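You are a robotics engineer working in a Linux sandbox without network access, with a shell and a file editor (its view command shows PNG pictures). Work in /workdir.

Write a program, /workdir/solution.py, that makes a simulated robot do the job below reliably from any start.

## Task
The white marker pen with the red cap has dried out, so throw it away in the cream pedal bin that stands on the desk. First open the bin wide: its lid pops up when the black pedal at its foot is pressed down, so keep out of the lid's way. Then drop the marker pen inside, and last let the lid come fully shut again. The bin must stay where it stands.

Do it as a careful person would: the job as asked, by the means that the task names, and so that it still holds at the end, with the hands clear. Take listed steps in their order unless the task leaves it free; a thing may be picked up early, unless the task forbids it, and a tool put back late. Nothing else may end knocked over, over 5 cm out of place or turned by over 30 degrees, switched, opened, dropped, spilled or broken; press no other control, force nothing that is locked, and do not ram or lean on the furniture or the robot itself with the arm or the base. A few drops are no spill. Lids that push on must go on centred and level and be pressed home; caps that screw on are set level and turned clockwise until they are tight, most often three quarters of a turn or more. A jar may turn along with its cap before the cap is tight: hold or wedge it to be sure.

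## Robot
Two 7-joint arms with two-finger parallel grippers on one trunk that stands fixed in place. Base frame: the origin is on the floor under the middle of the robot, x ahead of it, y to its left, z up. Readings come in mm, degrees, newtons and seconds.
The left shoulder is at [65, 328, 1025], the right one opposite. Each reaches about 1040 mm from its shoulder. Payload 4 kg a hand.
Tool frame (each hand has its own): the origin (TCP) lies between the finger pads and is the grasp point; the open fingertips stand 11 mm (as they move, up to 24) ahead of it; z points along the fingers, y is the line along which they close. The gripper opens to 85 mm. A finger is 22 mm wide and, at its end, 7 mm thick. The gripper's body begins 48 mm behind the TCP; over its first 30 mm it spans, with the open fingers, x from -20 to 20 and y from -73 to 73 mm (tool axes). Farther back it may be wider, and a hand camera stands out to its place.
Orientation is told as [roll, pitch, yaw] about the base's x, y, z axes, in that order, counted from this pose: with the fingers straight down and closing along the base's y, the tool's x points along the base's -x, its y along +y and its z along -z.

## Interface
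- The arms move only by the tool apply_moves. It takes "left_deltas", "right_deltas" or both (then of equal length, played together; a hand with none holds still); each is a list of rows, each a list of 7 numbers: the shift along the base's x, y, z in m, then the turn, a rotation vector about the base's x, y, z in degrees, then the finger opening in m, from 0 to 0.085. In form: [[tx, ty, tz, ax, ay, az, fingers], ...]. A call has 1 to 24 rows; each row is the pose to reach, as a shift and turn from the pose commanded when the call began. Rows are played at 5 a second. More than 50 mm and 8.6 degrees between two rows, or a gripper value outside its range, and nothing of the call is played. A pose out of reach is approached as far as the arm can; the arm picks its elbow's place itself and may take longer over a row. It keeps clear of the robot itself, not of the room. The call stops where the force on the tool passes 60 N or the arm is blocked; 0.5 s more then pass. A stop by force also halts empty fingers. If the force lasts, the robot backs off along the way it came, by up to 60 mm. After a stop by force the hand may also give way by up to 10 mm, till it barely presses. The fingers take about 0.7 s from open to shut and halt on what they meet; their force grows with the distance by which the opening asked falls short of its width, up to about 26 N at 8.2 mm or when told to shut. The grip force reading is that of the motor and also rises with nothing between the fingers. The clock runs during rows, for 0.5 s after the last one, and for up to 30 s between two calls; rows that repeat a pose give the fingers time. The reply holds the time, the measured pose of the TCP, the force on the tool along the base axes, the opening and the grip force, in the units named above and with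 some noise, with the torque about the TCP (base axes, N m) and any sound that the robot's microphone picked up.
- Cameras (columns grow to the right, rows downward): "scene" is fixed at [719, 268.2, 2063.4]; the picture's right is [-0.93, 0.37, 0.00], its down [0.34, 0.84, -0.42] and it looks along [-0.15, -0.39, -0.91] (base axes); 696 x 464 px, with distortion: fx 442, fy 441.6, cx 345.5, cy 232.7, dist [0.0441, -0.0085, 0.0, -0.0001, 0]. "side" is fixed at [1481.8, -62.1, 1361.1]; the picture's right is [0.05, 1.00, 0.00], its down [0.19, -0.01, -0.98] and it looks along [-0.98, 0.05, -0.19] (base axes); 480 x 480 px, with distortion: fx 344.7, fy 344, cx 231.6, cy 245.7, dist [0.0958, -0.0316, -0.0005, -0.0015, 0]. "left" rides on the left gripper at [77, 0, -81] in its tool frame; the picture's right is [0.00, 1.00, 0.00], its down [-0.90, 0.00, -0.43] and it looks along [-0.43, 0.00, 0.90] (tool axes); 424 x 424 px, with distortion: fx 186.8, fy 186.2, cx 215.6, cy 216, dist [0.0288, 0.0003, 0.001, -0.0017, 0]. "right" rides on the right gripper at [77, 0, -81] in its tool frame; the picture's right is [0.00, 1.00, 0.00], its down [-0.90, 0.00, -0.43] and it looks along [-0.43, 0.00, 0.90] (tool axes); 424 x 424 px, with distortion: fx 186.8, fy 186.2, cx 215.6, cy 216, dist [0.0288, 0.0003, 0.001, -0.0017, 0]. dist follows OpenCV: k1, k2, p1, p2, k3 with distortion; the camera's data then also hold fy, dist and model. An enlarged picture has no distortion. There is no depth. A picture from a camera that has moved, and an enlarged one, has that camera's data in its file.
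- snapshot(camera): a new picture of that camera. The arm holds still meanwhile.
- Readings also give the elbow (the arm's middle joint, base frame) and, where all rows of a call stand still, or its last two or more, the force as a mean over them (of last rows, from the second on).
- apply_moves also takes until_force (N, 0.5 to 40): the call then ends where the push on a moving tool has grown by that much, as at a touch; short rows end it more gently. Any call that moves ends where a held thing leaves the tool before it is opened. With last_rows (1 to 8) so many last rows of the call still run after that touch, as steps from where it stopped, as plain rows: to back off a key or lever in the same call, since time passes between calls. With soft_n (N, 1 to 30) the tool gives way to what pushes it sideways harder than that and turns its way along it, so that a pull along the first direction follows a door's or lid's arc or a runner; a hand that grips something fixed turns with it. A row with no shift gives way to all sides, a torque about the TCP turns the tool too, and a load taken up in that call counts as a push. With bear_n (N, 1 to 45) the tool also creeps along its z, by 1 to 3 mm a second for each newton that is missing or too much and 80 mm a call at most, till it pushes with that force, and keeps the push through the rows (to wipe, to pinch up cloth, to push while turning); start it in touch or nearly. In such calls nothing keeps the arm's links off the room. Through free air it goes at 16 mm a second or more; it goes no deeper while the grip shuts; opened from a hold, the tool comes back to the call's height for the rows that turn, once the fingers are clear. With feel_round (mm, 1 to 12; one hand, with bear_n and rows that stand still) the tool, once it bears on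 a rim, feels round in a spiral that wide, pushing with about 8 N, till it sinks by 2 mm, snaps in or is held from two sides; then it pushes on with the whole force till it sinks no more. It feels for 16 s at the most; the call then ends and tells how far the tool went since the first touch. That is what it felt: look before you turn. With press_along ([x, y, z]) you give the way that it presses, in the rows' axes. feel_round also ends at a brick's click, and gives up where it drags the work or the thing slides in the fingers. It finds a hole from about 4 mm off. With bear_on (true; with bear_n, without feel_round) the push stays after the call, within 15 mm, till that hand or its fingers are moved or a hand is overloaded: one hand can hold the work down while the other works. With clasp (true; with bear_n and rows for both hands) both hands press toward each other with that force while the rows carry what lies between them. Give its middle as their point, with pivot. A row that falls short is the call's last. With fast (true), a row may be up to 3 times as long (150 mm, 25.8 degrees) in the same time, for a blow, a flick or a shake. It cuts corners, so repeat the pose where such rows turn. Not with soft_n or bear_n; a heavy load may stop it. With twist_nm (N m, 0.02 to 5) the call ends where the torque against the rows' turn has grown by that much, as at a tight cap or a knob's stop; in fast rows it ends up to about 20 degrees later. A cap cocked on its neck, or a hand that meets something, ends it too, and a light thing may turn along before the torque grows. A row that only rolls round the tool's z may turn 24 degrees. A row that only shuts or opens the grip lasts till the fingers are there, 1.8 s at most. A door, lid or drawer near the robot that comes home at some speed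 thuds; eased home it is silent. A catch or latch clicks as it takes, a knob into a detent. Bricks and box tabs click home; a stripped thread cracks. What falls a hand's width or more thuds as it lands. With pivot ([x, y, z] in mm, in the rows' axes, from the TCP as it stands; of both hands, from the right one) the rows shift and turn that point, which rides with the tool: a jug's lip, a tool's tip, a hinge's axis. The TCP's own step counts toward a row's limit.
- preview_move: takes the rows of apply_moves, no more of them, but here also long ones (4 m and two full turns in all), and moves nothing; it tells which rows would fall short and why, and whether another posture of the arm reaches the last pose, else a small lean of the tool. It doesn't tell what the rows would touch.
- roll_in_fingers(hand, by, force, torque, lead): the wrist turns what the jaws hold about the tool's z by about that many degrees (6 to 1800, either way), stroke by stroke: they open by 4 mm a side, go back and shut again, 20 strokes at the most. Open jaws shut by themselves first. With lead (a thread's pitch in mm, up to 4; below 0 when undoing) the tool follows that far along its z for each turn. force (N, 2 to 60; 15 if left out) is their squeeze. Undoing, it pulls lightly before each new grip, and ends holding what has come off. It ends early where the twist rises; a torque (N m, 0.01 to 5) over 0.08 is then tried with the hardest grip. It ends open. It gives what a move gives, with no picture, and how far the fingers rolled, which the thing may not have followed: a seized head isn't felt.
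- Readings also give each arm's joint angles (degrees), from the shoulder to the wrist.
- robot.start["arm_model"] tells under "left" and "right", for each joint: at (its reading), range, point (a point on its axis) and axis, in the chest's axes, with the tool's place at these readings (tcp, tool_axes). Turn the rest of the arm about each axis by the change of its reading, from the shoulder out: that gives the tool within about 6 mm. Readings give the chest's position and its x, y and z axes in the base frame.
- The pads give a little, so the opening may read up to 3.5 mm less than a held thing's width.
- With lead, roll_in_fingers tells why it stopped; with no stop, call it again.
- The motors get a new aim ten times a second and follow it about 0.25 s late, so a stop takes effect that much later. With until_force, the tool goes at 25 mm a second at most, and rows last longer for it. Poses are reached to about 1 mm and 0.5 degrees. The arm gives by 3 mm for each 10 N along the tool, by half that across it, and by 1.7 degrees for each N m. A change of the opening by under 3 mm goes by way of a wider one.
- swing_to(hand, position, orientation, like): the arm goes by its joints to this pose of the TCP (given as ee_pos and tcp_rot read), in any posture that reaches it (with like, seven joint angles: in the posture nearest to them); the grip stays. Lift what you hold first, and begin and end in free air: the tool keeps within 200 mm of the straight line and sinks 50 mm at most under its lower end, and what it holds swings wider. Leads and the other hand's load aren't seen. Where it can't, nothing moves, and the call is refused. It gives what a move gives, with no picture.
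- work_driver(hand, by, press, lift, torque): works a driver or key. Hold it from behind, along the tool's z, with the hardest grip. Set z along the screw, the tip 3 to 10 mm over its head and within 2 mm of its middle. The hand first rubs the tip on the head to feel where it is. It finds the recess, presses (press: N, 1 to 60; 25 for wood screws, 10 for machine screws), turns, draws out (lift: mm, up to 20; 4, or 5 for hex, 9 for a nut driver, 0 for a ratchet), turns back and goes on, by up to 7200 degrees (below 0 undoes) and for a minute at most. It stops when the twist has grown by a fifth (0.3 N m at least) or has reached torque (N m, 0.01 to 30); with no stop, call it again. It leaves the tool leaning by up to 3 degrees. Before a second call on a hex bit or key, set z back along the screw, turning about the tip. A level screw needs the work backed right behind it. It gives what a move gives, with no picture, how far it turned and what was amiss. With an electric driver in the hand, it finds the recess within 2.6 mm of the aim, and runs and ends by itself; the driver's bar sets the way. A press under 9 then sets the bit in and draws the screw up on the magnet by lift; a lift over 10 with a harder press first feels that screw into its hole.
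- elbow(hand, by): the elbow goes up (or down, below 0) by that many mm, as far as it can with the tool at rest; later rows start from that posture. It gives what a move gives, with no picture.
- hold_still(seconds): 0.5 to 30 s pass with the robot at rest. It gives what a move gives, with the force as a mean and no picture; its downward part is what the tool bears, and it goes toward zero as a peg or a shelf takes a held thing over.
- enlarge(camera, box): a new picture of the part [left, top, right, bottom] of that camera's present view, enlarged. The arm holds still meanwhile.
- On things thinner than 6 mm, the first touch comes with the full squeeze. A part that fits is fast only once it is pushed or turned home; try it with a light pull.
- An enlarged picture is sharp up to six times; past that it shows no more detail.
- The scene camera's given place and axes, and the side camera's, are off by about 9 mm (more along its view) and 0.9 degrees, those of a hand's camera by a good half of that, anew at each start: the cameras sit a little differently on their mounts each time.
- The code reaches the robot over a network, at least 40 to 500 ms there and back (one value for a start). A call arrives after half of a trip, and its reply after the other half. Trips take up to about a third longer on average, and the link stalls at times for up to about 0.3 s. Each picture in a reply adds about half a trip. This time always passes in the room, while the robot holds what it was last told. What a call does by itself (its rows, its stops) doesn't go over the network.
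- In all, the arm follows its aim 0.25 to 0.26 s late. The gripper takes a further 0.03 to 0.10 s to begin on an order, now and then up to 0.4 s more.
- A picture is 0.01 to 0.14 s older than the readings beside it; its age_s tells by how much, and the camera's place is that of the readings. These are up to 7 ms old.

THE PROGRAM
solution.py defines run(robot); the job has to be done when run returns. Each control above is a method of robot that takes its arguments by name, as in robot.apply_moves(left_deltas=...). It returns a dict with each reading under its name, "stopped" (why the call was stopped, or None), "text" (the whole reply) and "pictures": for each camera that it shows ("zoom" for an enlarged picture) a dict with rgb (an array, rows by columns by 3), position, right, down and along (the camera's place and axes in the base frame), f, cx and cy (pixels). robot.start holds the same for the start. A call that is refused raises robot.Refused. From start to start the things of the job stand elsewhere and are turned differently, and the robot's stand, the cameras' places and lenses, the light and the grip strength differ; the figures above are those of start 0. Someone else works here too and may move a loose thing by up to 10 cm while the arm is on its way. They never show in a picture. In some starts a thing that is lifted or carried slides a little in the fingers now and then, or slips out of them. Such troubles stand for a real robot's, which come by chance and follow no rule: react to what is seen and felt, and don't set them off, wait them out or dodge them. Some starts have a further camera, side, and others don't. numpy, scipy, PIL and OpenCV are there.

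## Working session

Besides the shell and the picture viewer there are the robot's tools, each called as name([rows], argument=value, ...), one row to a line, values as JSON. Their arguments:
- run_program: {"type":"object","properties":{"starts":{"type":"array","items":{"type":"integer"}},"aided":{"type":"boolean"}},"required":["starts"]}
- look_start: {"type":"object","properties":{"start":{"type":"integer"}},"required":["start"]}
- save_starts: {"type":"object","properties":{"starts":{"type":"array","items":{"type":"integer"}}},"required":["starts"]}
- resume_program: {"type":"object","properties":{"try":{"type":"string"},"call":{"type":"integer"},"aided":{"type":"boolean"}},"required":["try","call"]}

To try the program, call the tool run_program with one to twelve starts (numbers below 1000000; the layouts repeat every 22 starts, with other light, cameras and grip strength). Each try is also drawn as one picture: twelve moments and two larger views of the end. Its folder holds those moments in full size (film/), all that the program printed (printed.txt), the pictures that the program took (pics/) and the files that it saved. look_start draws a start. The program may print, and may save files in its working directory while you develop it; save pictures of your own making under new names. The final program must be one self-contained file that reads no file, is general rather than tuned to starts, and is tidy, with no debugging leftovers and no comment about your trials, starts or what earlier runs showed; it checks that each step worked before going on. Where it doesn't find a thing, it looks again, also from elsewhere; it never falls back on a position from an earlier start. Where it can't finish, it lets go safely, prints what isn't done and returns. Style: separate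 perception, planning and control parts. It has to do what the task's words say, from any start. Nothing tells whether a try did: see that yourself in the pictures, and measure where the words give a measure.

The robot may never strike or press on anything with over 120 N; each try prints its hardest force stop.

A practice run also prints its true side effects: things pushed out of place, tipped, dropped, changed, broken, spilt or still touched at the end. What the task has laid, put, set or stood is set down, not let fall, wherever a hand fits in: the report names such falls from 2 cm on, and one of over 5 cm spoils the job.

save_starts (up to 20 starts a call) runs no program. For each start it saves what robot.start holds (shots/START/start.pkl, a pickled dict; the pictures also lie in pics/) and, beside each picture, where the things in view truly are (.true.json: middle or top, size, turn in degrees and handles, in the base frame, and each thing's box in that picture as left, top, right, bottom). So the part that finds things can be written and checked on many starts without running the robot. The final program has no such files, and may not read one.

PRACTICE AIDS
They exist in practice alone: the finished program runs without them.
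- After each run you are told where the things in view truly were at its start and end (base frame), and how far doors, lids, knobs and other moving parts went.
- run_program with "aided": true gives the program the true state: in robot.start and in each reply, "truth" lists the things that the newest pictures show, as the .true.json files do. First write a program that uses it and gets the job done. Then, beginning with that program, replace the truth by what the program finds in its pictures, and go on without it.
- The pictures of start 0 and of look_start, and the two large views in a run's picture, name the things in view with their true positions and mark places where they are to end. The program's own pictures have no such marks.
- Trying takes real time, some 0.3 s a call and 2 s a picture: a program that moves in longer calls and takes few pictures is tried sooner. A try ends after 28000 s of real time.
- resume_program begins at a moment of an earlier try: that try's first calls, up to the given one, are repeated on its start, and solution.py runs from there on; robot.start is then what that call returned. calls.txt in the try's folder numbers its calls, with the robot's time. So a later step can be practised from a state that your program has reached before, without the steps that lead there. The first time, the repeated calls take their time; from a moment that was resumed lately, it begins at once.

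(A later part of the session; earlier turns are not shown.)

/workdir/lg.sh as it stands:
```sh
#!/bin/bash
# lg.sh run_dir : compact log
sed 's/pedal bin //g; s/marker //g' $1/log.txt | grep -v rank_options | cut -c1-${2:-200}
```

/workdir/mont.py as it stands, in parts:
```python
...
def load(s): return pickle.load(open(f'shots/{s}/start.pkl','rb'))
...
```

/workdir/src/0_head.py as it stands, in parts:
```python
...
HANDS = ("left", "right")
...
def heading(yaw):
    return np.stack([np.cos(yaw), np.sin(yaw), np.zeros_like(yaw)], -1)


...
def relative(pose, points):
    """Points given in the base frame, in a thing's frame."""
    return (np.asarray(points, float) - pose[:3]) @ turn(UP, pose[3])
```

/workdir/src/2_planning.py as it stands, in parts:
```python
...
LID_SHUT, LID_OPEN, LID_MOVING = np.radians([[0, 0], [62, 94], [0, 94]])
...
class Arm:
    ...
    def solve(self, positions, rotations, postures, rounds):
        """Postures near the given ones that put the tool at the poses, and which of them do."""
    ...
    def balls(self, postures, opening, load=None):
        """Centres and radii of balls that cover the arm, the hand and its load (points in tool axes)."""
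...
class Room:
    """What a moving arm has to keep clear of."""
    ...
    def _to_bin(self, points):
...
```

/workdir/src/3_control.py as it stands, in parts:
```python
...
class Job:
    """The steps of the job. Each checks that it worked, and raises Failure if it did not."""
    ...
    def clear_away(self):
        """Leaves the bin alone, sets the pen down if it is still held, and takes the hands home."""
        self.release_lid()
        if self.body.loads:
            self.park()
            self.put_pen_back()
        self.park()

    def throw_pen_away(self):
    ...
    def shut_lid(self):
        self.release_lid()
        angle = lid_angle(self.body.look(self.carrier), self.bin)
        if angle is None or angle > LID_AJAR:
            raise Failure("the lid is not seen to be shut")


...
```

```bash
cd /workdir; ./lg.sh runs/011_start17 260 | sed 's/q \[[^]]*\]//; s/| other z [0-9.]* F [-0-9.]*//' | awk '/fetch_pen/{c++} c>=1' | head -34 | cut -c1-210; echo ......; for s in 0 3; do ./lg.sh runs/011_start$s 260 | sed 's/q \[[^]]*\]//; s/| other z [0-9.]* F [-0-9.]*//; s/, (.pen.*//' | awk '/## open_lid/{c++} c>=1' | grep -E "r line|##" | cut -c1-150; done
```

```text
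## fetch_pen [] t 28.4
## approach_pen [] t 28.4
  t 31.6 r line [355.3, -237.9, 1100.8] F [0.4, 0.4, -0.2] w 31.7      [('lid', -0.0), ('pen', ([638.0, -229.0, 759.0], 135.0))]
   plan_path -> [[18, 40, 1, 81, 16, 54, -72]] [0.0s]
  t 35.6 r swing [468.9, -204.1, 972.8] F [0.4, 0.0, -0.5] w 31.7   dq 1    [('lid', -0.0), ('pen', ([638.0, -229.0, 759.0], 135.0))]
  t 38.1 r swing [629.6, -220.3, 892.4] F [-0.3, -0.2, -0.1] w 31.7   dq 1    [('lid', -0.0), ('pen', ([638.0, -229.0, 759.0], 135.0))]
## locate_pen [] t 38.1
   find_pen #4 -> [ 637.3 -230.2  760.5  133.9] [0.2s]
  t 39.9 r line [634.8, -227.6, 810.1] F [-0.2, -0.6, -0.7] w 31.7      [('lid', -0.0), ('pen', ([638.0, -229.0, 759.0], 135.0))]
   measure_pen #5 -> [ 637.8 -230.2  760.5  133.9] [0.1s]
  t 41.2 r line [634.6, -226.9, 802.2] F [-0.5, 0.1, -0.1] w 31.7      [('lid', -0.0), ('pen', ([638.0, -229.0, 759.0], 135.0))]
  t 44.6 r line [634.5, -227.6, 775.5] F [-1.1, 0.1, 0.9] w 31.7    stopped in row 14 (right hand): the force on the tool changed by as much as was asked; the commanded pose now   [('lid', -0.0), ('pen', ([63
  t 45.5 r line [634.6, -227.6, 776.5] F [0.1, 0.5, -0.7] w 31.7      [('lid', -0.0), ('pen', ([638.0, -229.0, 759.0], 135.0))]
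  t 46.9 r line [634.7, -227.6, 776.6] F [0.3, 0.4, 1.1] w 16.9      [('lid', -0.0), ('pen', ([638.0, -229.0, 759.0], 135.0))]
  t 47.9 r line [635.3, -228.3, 810.9] F [0.2, -1.0, -0.1] w 16.9      [('lid', -0.0), ('pen', ([638.0, -230.0, 793.0], 135.0))]
  t 49.4 r line [628.9, -218.5, 891.2] F [0.0, -0.4, -1.2] w 16.9      [('lid', -0.0), ('pen', ([632.0, -220.0, 874.0], 135.0))]
## open_lid [] t 49.4
## approach_pedal [] t 49.4
  t 50.7 l line [373.7, 335.5, 1129.1] F [-0.6, -0.5, -0.1] w 0.1      [('lid', -0.0), ('pen', ([632.0, -220.0, 873.0], 134.0))]
   plan_press_and_drop -> (opt c4.7 q[60, 62, 43, 53, -86, 62, 82], opt c2.7 q[39, 37, 44, 52, 26, 99, -86]) [3.3s]
   plan_path -> [[16, 50, 2, 30, 11, 92, -57]] [0.0s]
  t 57.0 r swing [698.0, -215.8, 969.8] F [0.4, 1.0, 0.0] w 8.3   dq 0   ['heard: thud'] [('lid', -0.0), ('pen', ([702.0, -219.0, 761.0], 136.0))]
!! FAILURE in approach_pedal the pen slipped out of the fingers
!! FAILURE in open_lid the pen slipped out of the fingers
!! FAILURE in throw_pen_away the pen slipped out of the fingers
## throw_pen_away [] t 57.0
## clear_away [] t 57.0
## release_lid [] t 57.0
## park [] t 57.0
   plan_path -> [[-25, 18, -15, 66, -4, 89, -131], [-63, -4, -2, 83, -30, 77, -128], [-63, 4, 8, 87, -1, 89, -108]] [0.9s]
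  t 58.7 r swing [698.0, -215.7, 970.1] F [-0.9, -0.1, 1.0] w 0.1   dq 34  stopped (right hand): the held thing left the tool; the commanded pose is now the measured one  [('lid', -0.0), ('pen', ([703.0, -21
!! FAILURE in park a move was stopped (stopped (right hand): the held thing left the tool; the commanded pose is now the measured one)
!! FAILURE in clear_away a move was stopped (stopped (right hand): the held thing left the tool; the commanded pose is now the measured one)
!! FAILURE in throw_pen_away a move was stopped (stopped (right hand): the held thing left the tool; the commanded pose is now the measured one)
......
## open_lid [] t 45.0
## approach_pedal [] t 45.0
  t 46.1 r line [373.5, -335.2, 1129.3] F [0.7, 0.1, 0.1] w 0.0      [('lid', -0.0)
  t 74.5 r line [671.9, 56.8, 836.7] F [-0.8, 0.0, 0.2] w 0.0      [('lid', -0.0)
  t 77.4 r line [670.4, 57.0, 818.5] F [0.1, 0.0, -0.1] w 0.0    stopped in row 11 (right hand): the force on the tool changed by as much as was asked
  t 80.7 r line [670.4, 56.8, 791.9] F [-2.6, -3.1, 7.4] w 0.0     ['heard: click'] [('lid', 64.4)
  t 82.1 r line [671.0, 57.3, 790.2] F [-3.2, -2.6, 9.3] w 0.0      [('lid', 68.2)
  t 83.4 r line [671.0, 57.4, 790.2] F [-3.3, -2.6, 11.3] w 0.0      [('lid', 68.2)
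  t 84.8 r line [671.0, 57.4, 790.1] F [-6.0, -5.0, 16.5] w 0.0      [('lid', 68.2)
## drop_pen [] t 84.8
## reach_over_mouth [] t 84.8
## shut_lid [] t 98.7
## release_lid [] t 98.7
  t 103.3 r line [670.2, 57.9, 798.8] F [-0.8, 0.0, 3.4] w 0.0      [('lid', 47.4)
  t 107.9 r line [670.4, 58.4, 814.3] F [-4.1, -2.5, 10.6] w 0.0      [('lid', 9.8)
  t 112.5 r line [670.3, 58.1, 818.6] F [0.1, 0.8, 2.4] w 0.0     ['heard: thud'] [('lid', -0.0)
  t 117.0 r line [669.6, 57.1, 826.9] F [-0.6, 0.0, -0.5] w 0.0      [('lid', -0.0)
  t 117.8 r line [671.8, 56.7, 835.6] F [0.1, 0.2, 0.6] w 0.0      [('lid', -0.0)
  t 119.3 r line [617.2, 116.8, 924.9] F [1.1, -0.3, -0.8] w 0.0      [('lid', -0.0)
## clear_away [] t 119.3
## release_lid [] t 119.3
## park [] t 119.3
## open_lid [] t 55.1
## approach_pedal [] t 55.1
  t 56.4 r line [373.4, -335.4, 1129.3] F [-0.3, -0.5, 0.1] w 0.0      [('lid', -0.0)
  t 87.8 r line [673.5, 56.8, 832.5] F [0.6, 0.0, -0.5] w 0.0      [('lid', -0.0)
  t 90.2 r line [674.0, 57.8, 818.4] F [0.4, 0.0, -0.1] w 0.0    stopped in row 9 (right hand): the force on the tool changed by as much as was asked;
  t 93.7 r line [673.8, 57.2, 793.1] F [-1.1, -1.2, 7.7] w 0.0     ['heard: click'] [('lid', 60.9)
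  t 95.2 r line [674.3, 57.5, 790.2] F [-1.4, -1.2, 8.4] w 0.0      [('lid', 68.2)
  t 96.7 r line [674.3, 57.6, 790.1] F [-1.6, -0.9, 10.7] w 0.0      [('lid', 68.2)
  t 98.2 r line [674.3, 57.6, 790.0] F [-2.5, -3.1, 14.4] w 0.0      [('lid', 68.2)
  t 99.7 r line [674.6, 58.0, 789.9] F [-4.9, -3.9, 18.3] w 0.0      [('lid', 68.2)
## drop_pen [] t 99.7
## reach_over_mouth [] t 99.7
## shut_lid [] t 112.0
## release_lid [] t 112.0
  t 117.8 r line [672.1, 56.6, 796.3] F [-1.3, -0.7, 3.5] w 0.0      [('lid', 54.7)
  t 122.5 r line [673.0, 57.7, 812.1] F [-2.0, -0.4, 9.5] w 0.0      [('lid', 14.8)
  t 127.2 r line [673.2, 57.8, 818.3] F [-2.3, -0.8, 4.4] w 0.0      [('lid', -0.0)
  t 131.9 r line [672.9, 57.6, 824.3] F [0.5, 0.3, -0.4] w 0.0      [('lid', -0.0)
  t 132.8 r line [672.4, 56.1, 833.5] F [0.4, -0.6, -0.1] w 0.0      [('lid', -0.0)
  t 134.5 r line [619.7, 112.8, 918.5] F [0.1, -1.0, -1.2] w 0.0      [('lid', -0.0)
## clear_away [] t 134.5
## release_lid [] t 134.5
## park [] t 134.5
```

```bash
cd /workdir && cat src/3_control.py | sed -n 1,125p
```

```text
# --------------------------------------------------------------------------------------------------
# Control
# --------------------------------------------------------------------------------------------------

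TOUCH_FORCE = 3.0
PEDAL_FORCES = (15.0, 32.0)
PEN_WIDTHS = (12.0, 24.0)
ROUGH_DOUBT = 35.0
LID_WIDE, LID_AJAR = np.radians([55, 4])
ATTEMPTS = 4


class Failure(Exception):
    """A step did not work out."""


class Slip(Failure):
    """The pen left the fingers before it was let go."""


class Body:
    """The robot's two arms, with their grippers, and its cameras."""

    def __init__(self, robot):
        self.robot = robot
        self.readings = robot.start
        self.arms = {hand: Arm(robot.start, hand) for hand in HANDS}
        self.fixed_cameras = [name for name in ("scene", "side") if name in robot.start["pictures"]]
        self.openings = dict.fromkeys(HANDS, WIDE_OPEN)
        self.camera_offsets = dict.fromkeys(HANDS, np.zeros(3))
        self.loads = {}

    def pose(self, hand):
        rotation = Rotation.from_euler("xyz", self.readings[hand + "_tcp_rot"], degrees=True)
        return np.array(self.readings[hand + "_ee_pos"]), rotation.as_matrix() @ FINGERS_DOWN

    def height(self, hand):
        return self.readings[hand + "_ee_pos"][2]

    def posture(self, hand):
        return np.radians(self.readings[hand + "_joint angles"])

    def width(self, hand):
        return self.readings[hand + "_width"]

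    def push(self, hand):
        """How hard the hand presses down."""
        return self.readings[hand + "_contact_force"][2]

    def look(self, camera):
        picture = self.robot.snapshot(camera=camera)["pictures"][camera]
        if camera not in HANDS:
            return View(picture)
        return View(picture, self.pose(camera)[1] @ self.camera_offsets[camera], self.width(camera))

    def magnify(self, camera, box):
        return self.robot.enlarge(camera=camera, box=[int(edge) for edge in box])["pictures"]["zoom"]

    def calibrate_camera(self, hand):
        self.grip(hand, 0.0)
        offset = camera_offset(self.magnify(hand, FINGER_BOX), *self.pose(hand))
        if offset is not None:
            self.camera_offsets[hand] = offset

    def _command(self, control, **arguments):
        """Runs a control. Only a stop that was asked for is no failure, and is reported as True."""
        try:
            self.readings = control(**arguments)
        except self.robot.Refused as refusal:
            raise Failure(f"a move was refused ({refusal})")
        for hand in [hand for hand in self.loads if self.width(hand) < PEN_WIDTHS[0]]:
            del self.loads[hand]
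            raise Slip("the pen slipped out of the fingers")
        if self.readings["stopped"] and "until_force" not in arguments:
            raise Failure(f"a move was stopped ({self.readings['stopped']})")
        return bool(self.readings["stopped"])

    def shift(self, hand, way, spin=np.zeros(3), step=25.0, rest=0, **limits):
        """Moves the tool by a way and a rotation vector, in rows of at most `step`."""
        count = int(np.clip(np.ceil(max(np.linalg.norm(way) / step, np.linalg.norm(spin) / 0.1)), 1, 24 - rest))
        shares = list(np.arange(1, count + 1) / count) + [1.0] * rest
        rows = [[*(share * way / 1000), *np.degrees(share * spin), self.openings[hand] / 1000] for share in shares]
        return self._command(self.robot.apply_moves, **{hand + "_deltas": np.array(rows).tolist()}, **limits)

    def line(self, hand, pose, **options):
        position, rotation = self.pose(hand)
        spin = Rotation.from_matrix(pose[1] @ rotation.T).as_rotvec()
        stopped = self.shift(hand, pose[0] - position, spin, **options)
        if not stopped and np.linalg.norm(self.pose(hand)[0] - pose[0]) > 15:
            raise Failure(f"the {hand} hand fell short of its goal")
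        return stopped

    def touch_down(self, hand, pose, beyond):
        """Goes to the pose, and at most that much lower, till the hand meets something."""
        return self.line(hand, (pose[0] - beyond * UP, pose[1]), step=2.5, until_force=TOUCH_FORCE)

    def grip(self, hand, opening):
        self.openings[hand] = opening
        self.shift(hand, np.zeros(3), rest=2)

    def let_go(self, hand, opening):
        self.loads.pop(hand, None)
        self.grip(hand, opening)

    def swing(self, hand, path):
        """Goes by the joints through the postures of a path."""
        for start, goal in zip([self.posture(hand)] + path, path):
            count = int(np.ceil(np.abs(goal - start).max() / np.radians(40)))
            for posture in np.linspace(start, goal, count + 1)[1:]:
                position, rotation = self.arms[hand].pose(posture)
                angles = Rotation.from_matrix(rotation @ FINGERS_DOWN).as_euler("xyz", degrees=True)
                self._command(self.robot.swing_to, hand=hand, position=position.tolist(),
                              orientation=angles.tolist(), like=np.degrees(posture).tolist())


class Job:
    """The steps of the job. Each checks that it worked, and raises Failure if it did not."""

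    def __init__(self, body):
        self.body = body
        self.carrier, self.presser = HANDS
        self.bin = self.bin_from_above = self.pen = self.grasp = self.drop = self.pedal_top = None
        self.doubt = ROUGH_DOUBT
        self.lid = LID_SHUT
        self.ways_out = {hand: [] for hand in HANDS}
```

```bash
cd /workdir && cat > fake.py <<'E'
"""Offline stand-in for the robot: ideal perception, my own kinematics. For checking the planner only."""
import os
os.environ['OMP_NUM_THREADS']='1';os.environ['OPENBLAS_NUM_THREADS']='1'
import json,glob,time,pickle,sys
exec(''.join(open('src/'+f).read() for f in('0_head.py','1_perception.py','2_planning.py','3_control.py')))
np.set_printoptions(suppress=True,precision=0,linewidth=200)
def truth(s):
    T={}
    for f in glob.glob(f'shots/{s}/pics/*.true.json'):
        for t in json.load(open(f))['things']: T[t['name']]=t
    l=T['pedal bin lid'];d=np.array(l['handles'][0])-l['pivot'];yaw=np.arctan2(d[1],d[0]);m=T['marker pen']
    return np.array([*(np.array(l['pivot'][:2])+125*heading(yaw)[:2]),750,yaw]),np.array([*m['centre'],np.radians(m['yaw'])])
W={}
class FakeRobot:
    class Refused(Exception):pass
    def __init__(s,start): s.start=start
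class FakeBody(Body):
    def __init__(s,robot):
        super().__init__(robot);s.q={h:s.arms[h].home.copy() for h in HANDS};s.log=[];s.t=0;s.w=dict.fromkeys(HANDS,85.);s.depth=0;s.top=None
    def pose(s,h): return s.arms[h].pose(s.q[h])
    def height(s,h): return s.pose(h)[0][2]
    def posture(s,h): return s.q[h].copy()
    def width(s,h): return s.w[h]
    def push(s,h): return 2*s.depth
    def look(s,c):
        class V: size=np.array([696,464]);cam=c
        return V
    def calibrate_camera(s,h): s.openings[h]=0.
    def rec(s,h,q,dt):
        s.q[h]=q;s.t+=dt;s.log.append((s.t,h,{k:v.copy() for k,v in s.q.items()},dict(s.openings),dict(s.loads),W['job'].lid))
    def grip(s,h,o):
        s.openings[h]=o;s.t+=1.5;s.w[h]=17 if o==0 and np.linalg.norm(s.pose(h)[0]-W['P'][:3])<60 and h==W['job'].carrier else o
    def touch_down(s,h,pose,beyond):
        s.line(h,pose)
        if h==W['job'].presser: s.top=s.height(h);s.depth=0
        return True
    def shift(s,h,way,spin=np.zeros(3),step=25.,rest=0,**k):
        p,R=s.pose(h);n=int(max(1,np.ceil(np.linalg.norm(way)/20)));T=.2*np.ceil(np.linalg.norm(way)/step)+.8
        if h==W['job'].presser and s.top is not None and np.hypot(*way[:2])<1e-6:
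            z=p[2]-s.depth+way[2];s.depth=max(0,s.top-29-z);way=np.array([0,0,max(z,s.top-29)-p[2]])
        for i in range(1,n+1):
            q,ok=s.arms[h].solve((p+way*i/n)[None],(Rotation.from_rotvec(spin*i/n).as_matrix()@R)[None],s.q[h][None],12)
            s.rec(h,q[0],T/n)
        return False
    def swing(s,h,path):
        for a,b in zip([s.q[h]]+path,path):
            m=np.degrees(np.abs(b-a).max());n=int(np.ceil(m/5))+1
            for q in np.linspace(a,b,n+1)[1:]: s.rec(h,q,(m/20+.8*np.ceil(m/40))/n)
find_bin=lambda v:W['B']+W['E']
find_pen=lambda v,l:W['P']+(W['E'] if v.cam=='scene' else 0)
measure_bin=lambda v,g:(W['B'].copy(),True)
measure_pedal=lambda v,g:W['B'].copy()
measure_pen=lambda v,g:W['P'].copy()
lid_angle=lambda v,p:1.19 if W['job'].lid is LID_MOVING else 0.
mouth_is_open=lambda v,p:True
pen_in_bin=lambda v,p:True
def trial(s,B=None,P=None,E=(0,0,0,0),quiet=False):
    st=pickle.load(open(f'shots/{s}/start.pkl','rb'));b,p=truth(s)
    W.update(B=b if B is None else B,P=p if P is None else P,E=np.array(E,float));B,P=W['B'],W['P']
    body=FakeBody(FakeRobot(st));job=W['job']=Job(body);t0=time.process_time();msg='ok'
    for h in HANDS: body.calibrate_camera(h)
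    try: job.throw_pen_away();job.shut_lid();job.clear_away()
    except Failure as e: msg='FAIL '+str(e)
    cpu=time.process_time()-t0
    held=[(t,relative(B,body.arms[job.carrier].pose(q[job.carrier])[0]),h) for t,h,q,o,l,lid in body.log if l]
    out=dict(msg=msg,body=body,job=job,held=held)
    if not body.log: print(s,msg);return out
    allb=np.concatenate([body.arms[h].balls(q[h],o[h])[0][0] for t,h,q,o,l,lid in body.log])
    gap=min(Room(B,o[h],l.get(h),None if lid is LID_SHUT else LID_OPEN,avoid_pedal=False)._to_bin(relative(B,c))[0].__sub__(r).min() for t,h,q,o,l,lid in body.log for c,r in [body.arms[h].balls(q[h],o[h],l.get(h))])
    home=max(np.degrees(np.abs(body.q[h]-body.arms[h].home)).max() for h in HANDS)
    line='%s %s carrier %s t %.0f cpu %.0f bin gap %.0f home %.0f | box %s %s'%(s,msg,job.carrier[0],body.t,cpu,gap,home,allb.min(0),allb.max(0))
    if held:
        H=np.array([x[1] for x in held]);T=np.array([x[0] for x in held]);mv=np.array([x[2]==job.carrier for x in held]);dt=np.diff(T,prepend=T[0]).clip(0,.5)
        hi=H[:,2]>170
        line+=' | pen y0 %.0f held %.0fs moving %.0fs high %.1fs y(hi) %.0f..%.0f xmax %.0f wait %s'%(H[0,1],T[-1]-T[0],dt[mv].sum(),dt[mv&(H[:,2]>230)&(np.hypot(H[:,0],H[:,1])>90)].sum(),H[hi,1].min() if hi.any() else 0,H[hi,1].max() if hi.any() else 0,H[:,0].max(),H[~mv][0] if (~mv).any() else '')
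    if not quiet: print(line,flush=True)
    out['line']=line
    return out
if __name__=='__main__':
    for s in map(int,sys.argv[1:]): trial(s)
E
(python fake.py 0 1 2 3 4 5 6 7 8 9 10 > v/f1.txt 2>&1 &) ; python fake.py 11 12 13 14 15 16 17 18 19 20 21 > v/f2.txt 2>&1; sleep 15; cat v/f1.txt v/f2.txt
```

```text
0 ok carrier l t 107 cpu 18 bin gap 8 home 0 | box [  56. -574.  766.] [ 787.  595. 1545.] | pen y0 -57 held 38s moving 12s high 5.1s y(hi) -33..0 xmax 460 wait [460.   0. 190.]
1 ok carrier l t 109 cpu 17 bin gap 8 home 0 | box [  40. -382.  764.] [ 733.  562. 1505.] | pen y0 -54 held 37s moving 18s high 10.1s y(hi) -27..0 xmax 460 wait [460.   0. 190.]
2 ok carrier l t 101 cpu 16 bin gap 8 home 0 | box [  47. -377.  762.] [ 768.  547. 1537.] | pen y0 -17 held 33s moving 15s high 7.6s y(hi) -21..0 xmax 460 wait [460.  -0. 190.]
3 ok carrier l t 104 cpu 14 bin gap 8 home 0 | box [  56. -574.  764.] [ 724.  590. 1545.] | pen y0 99 held 38s moving 13s high 4.9s y(hi) -23..29 xmax 460 wait [460.   0. 190.]
4 ok carrier l t 124 cpu 17 bin gap 12 home 0 | box [  35. -574.  762.] [ 692.  540. 1507.] | pen y0 38 held 48s moving 21s high 3.7s y(hi) -20..8 xmax 460 wait [460.   0. 190.]
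5 ok carrier l t 104 cpu 15 bin gap 8 home 0 | box [  56. -574.  764.] [ 727.  596. 1545.] | pen y0 68 held 37s moving 12s high 4.8s y(hi) -21..21 xmax 460 wait [460.   0. 190.]
6 ok carrier l t 97 cpu 17 bin gap 12 home 0 | box [  14. -377.  762.] [ 696.  387. 1446.] | pen y0 5 held 26s moving 10s high 4.9s y(hi) -14..0 xmax 460 wait [460.  -0. 300.]
7 ok carrier l t 105 cpu 16 bin gap 8 home 0 | box [  56. -574.  762.] [ 724.  595. 1545.] | pen y0 111 held 38s moving 12s high 3.9s y(hi) -23..33 xmax 460 wait [460.  -0. 190.]
8 ok carrier l t 105 cpu 13 bin gap 8 home 0 | box [  56. -574.  764.] [ 734.  597. 1545.] | pen y0 18 held 38s moving 12s high 5.1s y(hi) -33..1 xmax 460 wait [460.   0. 190.]
9 ok carrier l t 103 cpu 12 bin gap 8 home 0 | box [  56. -574.  764.] [ 724.  594. 1545.] | pen y0 64 held 36s moving 10s high 3.9s y(hi) -23..8 xmax 460 wait [460.   0. 190.]
10 ok carrier l t 104 cpu 11 bin gap 12 home 0 | box [ -40. -377.  764.] [ 811.  462. 1496.] | pen y0 -130 held 37s moving 21s high 10.4s y(hi) -97..0 xmax 460 wait [460.  -0. 190.]
11 ok carrier l t 102 cpu 19 bin gap 8 home 0 | box [  47. -377.  764.] [ 723.  556. 1500.] | pen y0 87 held 31s moving 13s high 4.2s y(hi) -22..27 xmax 460 wait [460.  -0. 190.]
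12 ok carrier l t 104 cpu 15 bin gap 8 home 0 | box [  47. -377.  764.] [ 750.  549. 1527.] | pen y0 -49 held 29s moving 11s high 4.0s y(hi) -17..0 xmax 460 wait [460.   0. 190.]
13 ok carrier l t 123 cpu 15 bin gap 12 home 0 | box [  49. -574.  764.] [ 679.  595. 1576.] | pen y0 22 held 39s moving 13s high 3.7s y(hi) -18..3 xmax 460 wait [460.   0. 190.]
14 ok carrier l t 112 cpu 19 bin gap 12 home 0 | box [  37. -574.  762.] [ 699.  552. 1535.] | pen y0 -29 held 40s moving 12s high 4.2s y(hi) -25..3 xmax 460 wait [460.  -0. 190.]
15 ok carrier l t 102 cpu 15 bin gap 8 home 0 | box [  40. -382.  764.] [ 673.  625. 1485.] | pen y0 42 held 31s moving 12s high 4.1s y(hi) -24..6 xmax 460 wait [460.   0. 190.]
16 ok carrier l t 94 cpu 14 bin gap 8 home 0 | box [  47. -377.  764.] [ 764.  573. 1502.] | pen y0 -46 held 28s moving 10s high 4.2s y(hi) -22..0 xmax 460 wait [460.  -0. 190.]
17 ok carrier r t 98 cpu 19 bin gap 12 home 0 | box [ -50. -707.  764.] [ 773.  540. 1561.] | pen y0 71 held 34s moving 14s high 7.7s y(hi) -9..54 xmax 460 wait [460.  -0. 300.]
18 ok carrier l t 122 cpu 17 bin gap 8 home 0 | box [  56. -574.  764.] [ 690.  631. 1483.] | pen y0 -39 held 45s moving 19s high 11.2s y(hi) -25..0 xmax 460 wait [460.  -0. 190.]
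19 ok carrier l t 110 cpu 14 bin gap 8 home 0 | box [  56. -574.  764.] [ 724.  597. 1545.] | pen y0 36 held 42s moving 16s high 3.9s y(hi) -23..14 xmax 460 wait [460.   0. 190.]
20 ok carrier l t 104 cpu 13 bin gap 8 home 0 | box [  40. -382.  764.] [ 673.  596. 1479.] | pen y0 82 held 31s moving 13s high 4.0s y(hi) -23..25 xmax 460 wait [460.   0. 190.]
21 ok carrier l t 125 cpu 14 bin gap 12 home 0 | box [  44. -574.  764.] [ 750.  540. 1519.] | pen y0 -76 held 47s moving 20s high 10.2s y(hi) -73..0 xmax 460 wait [460.  -0. 300.]
```

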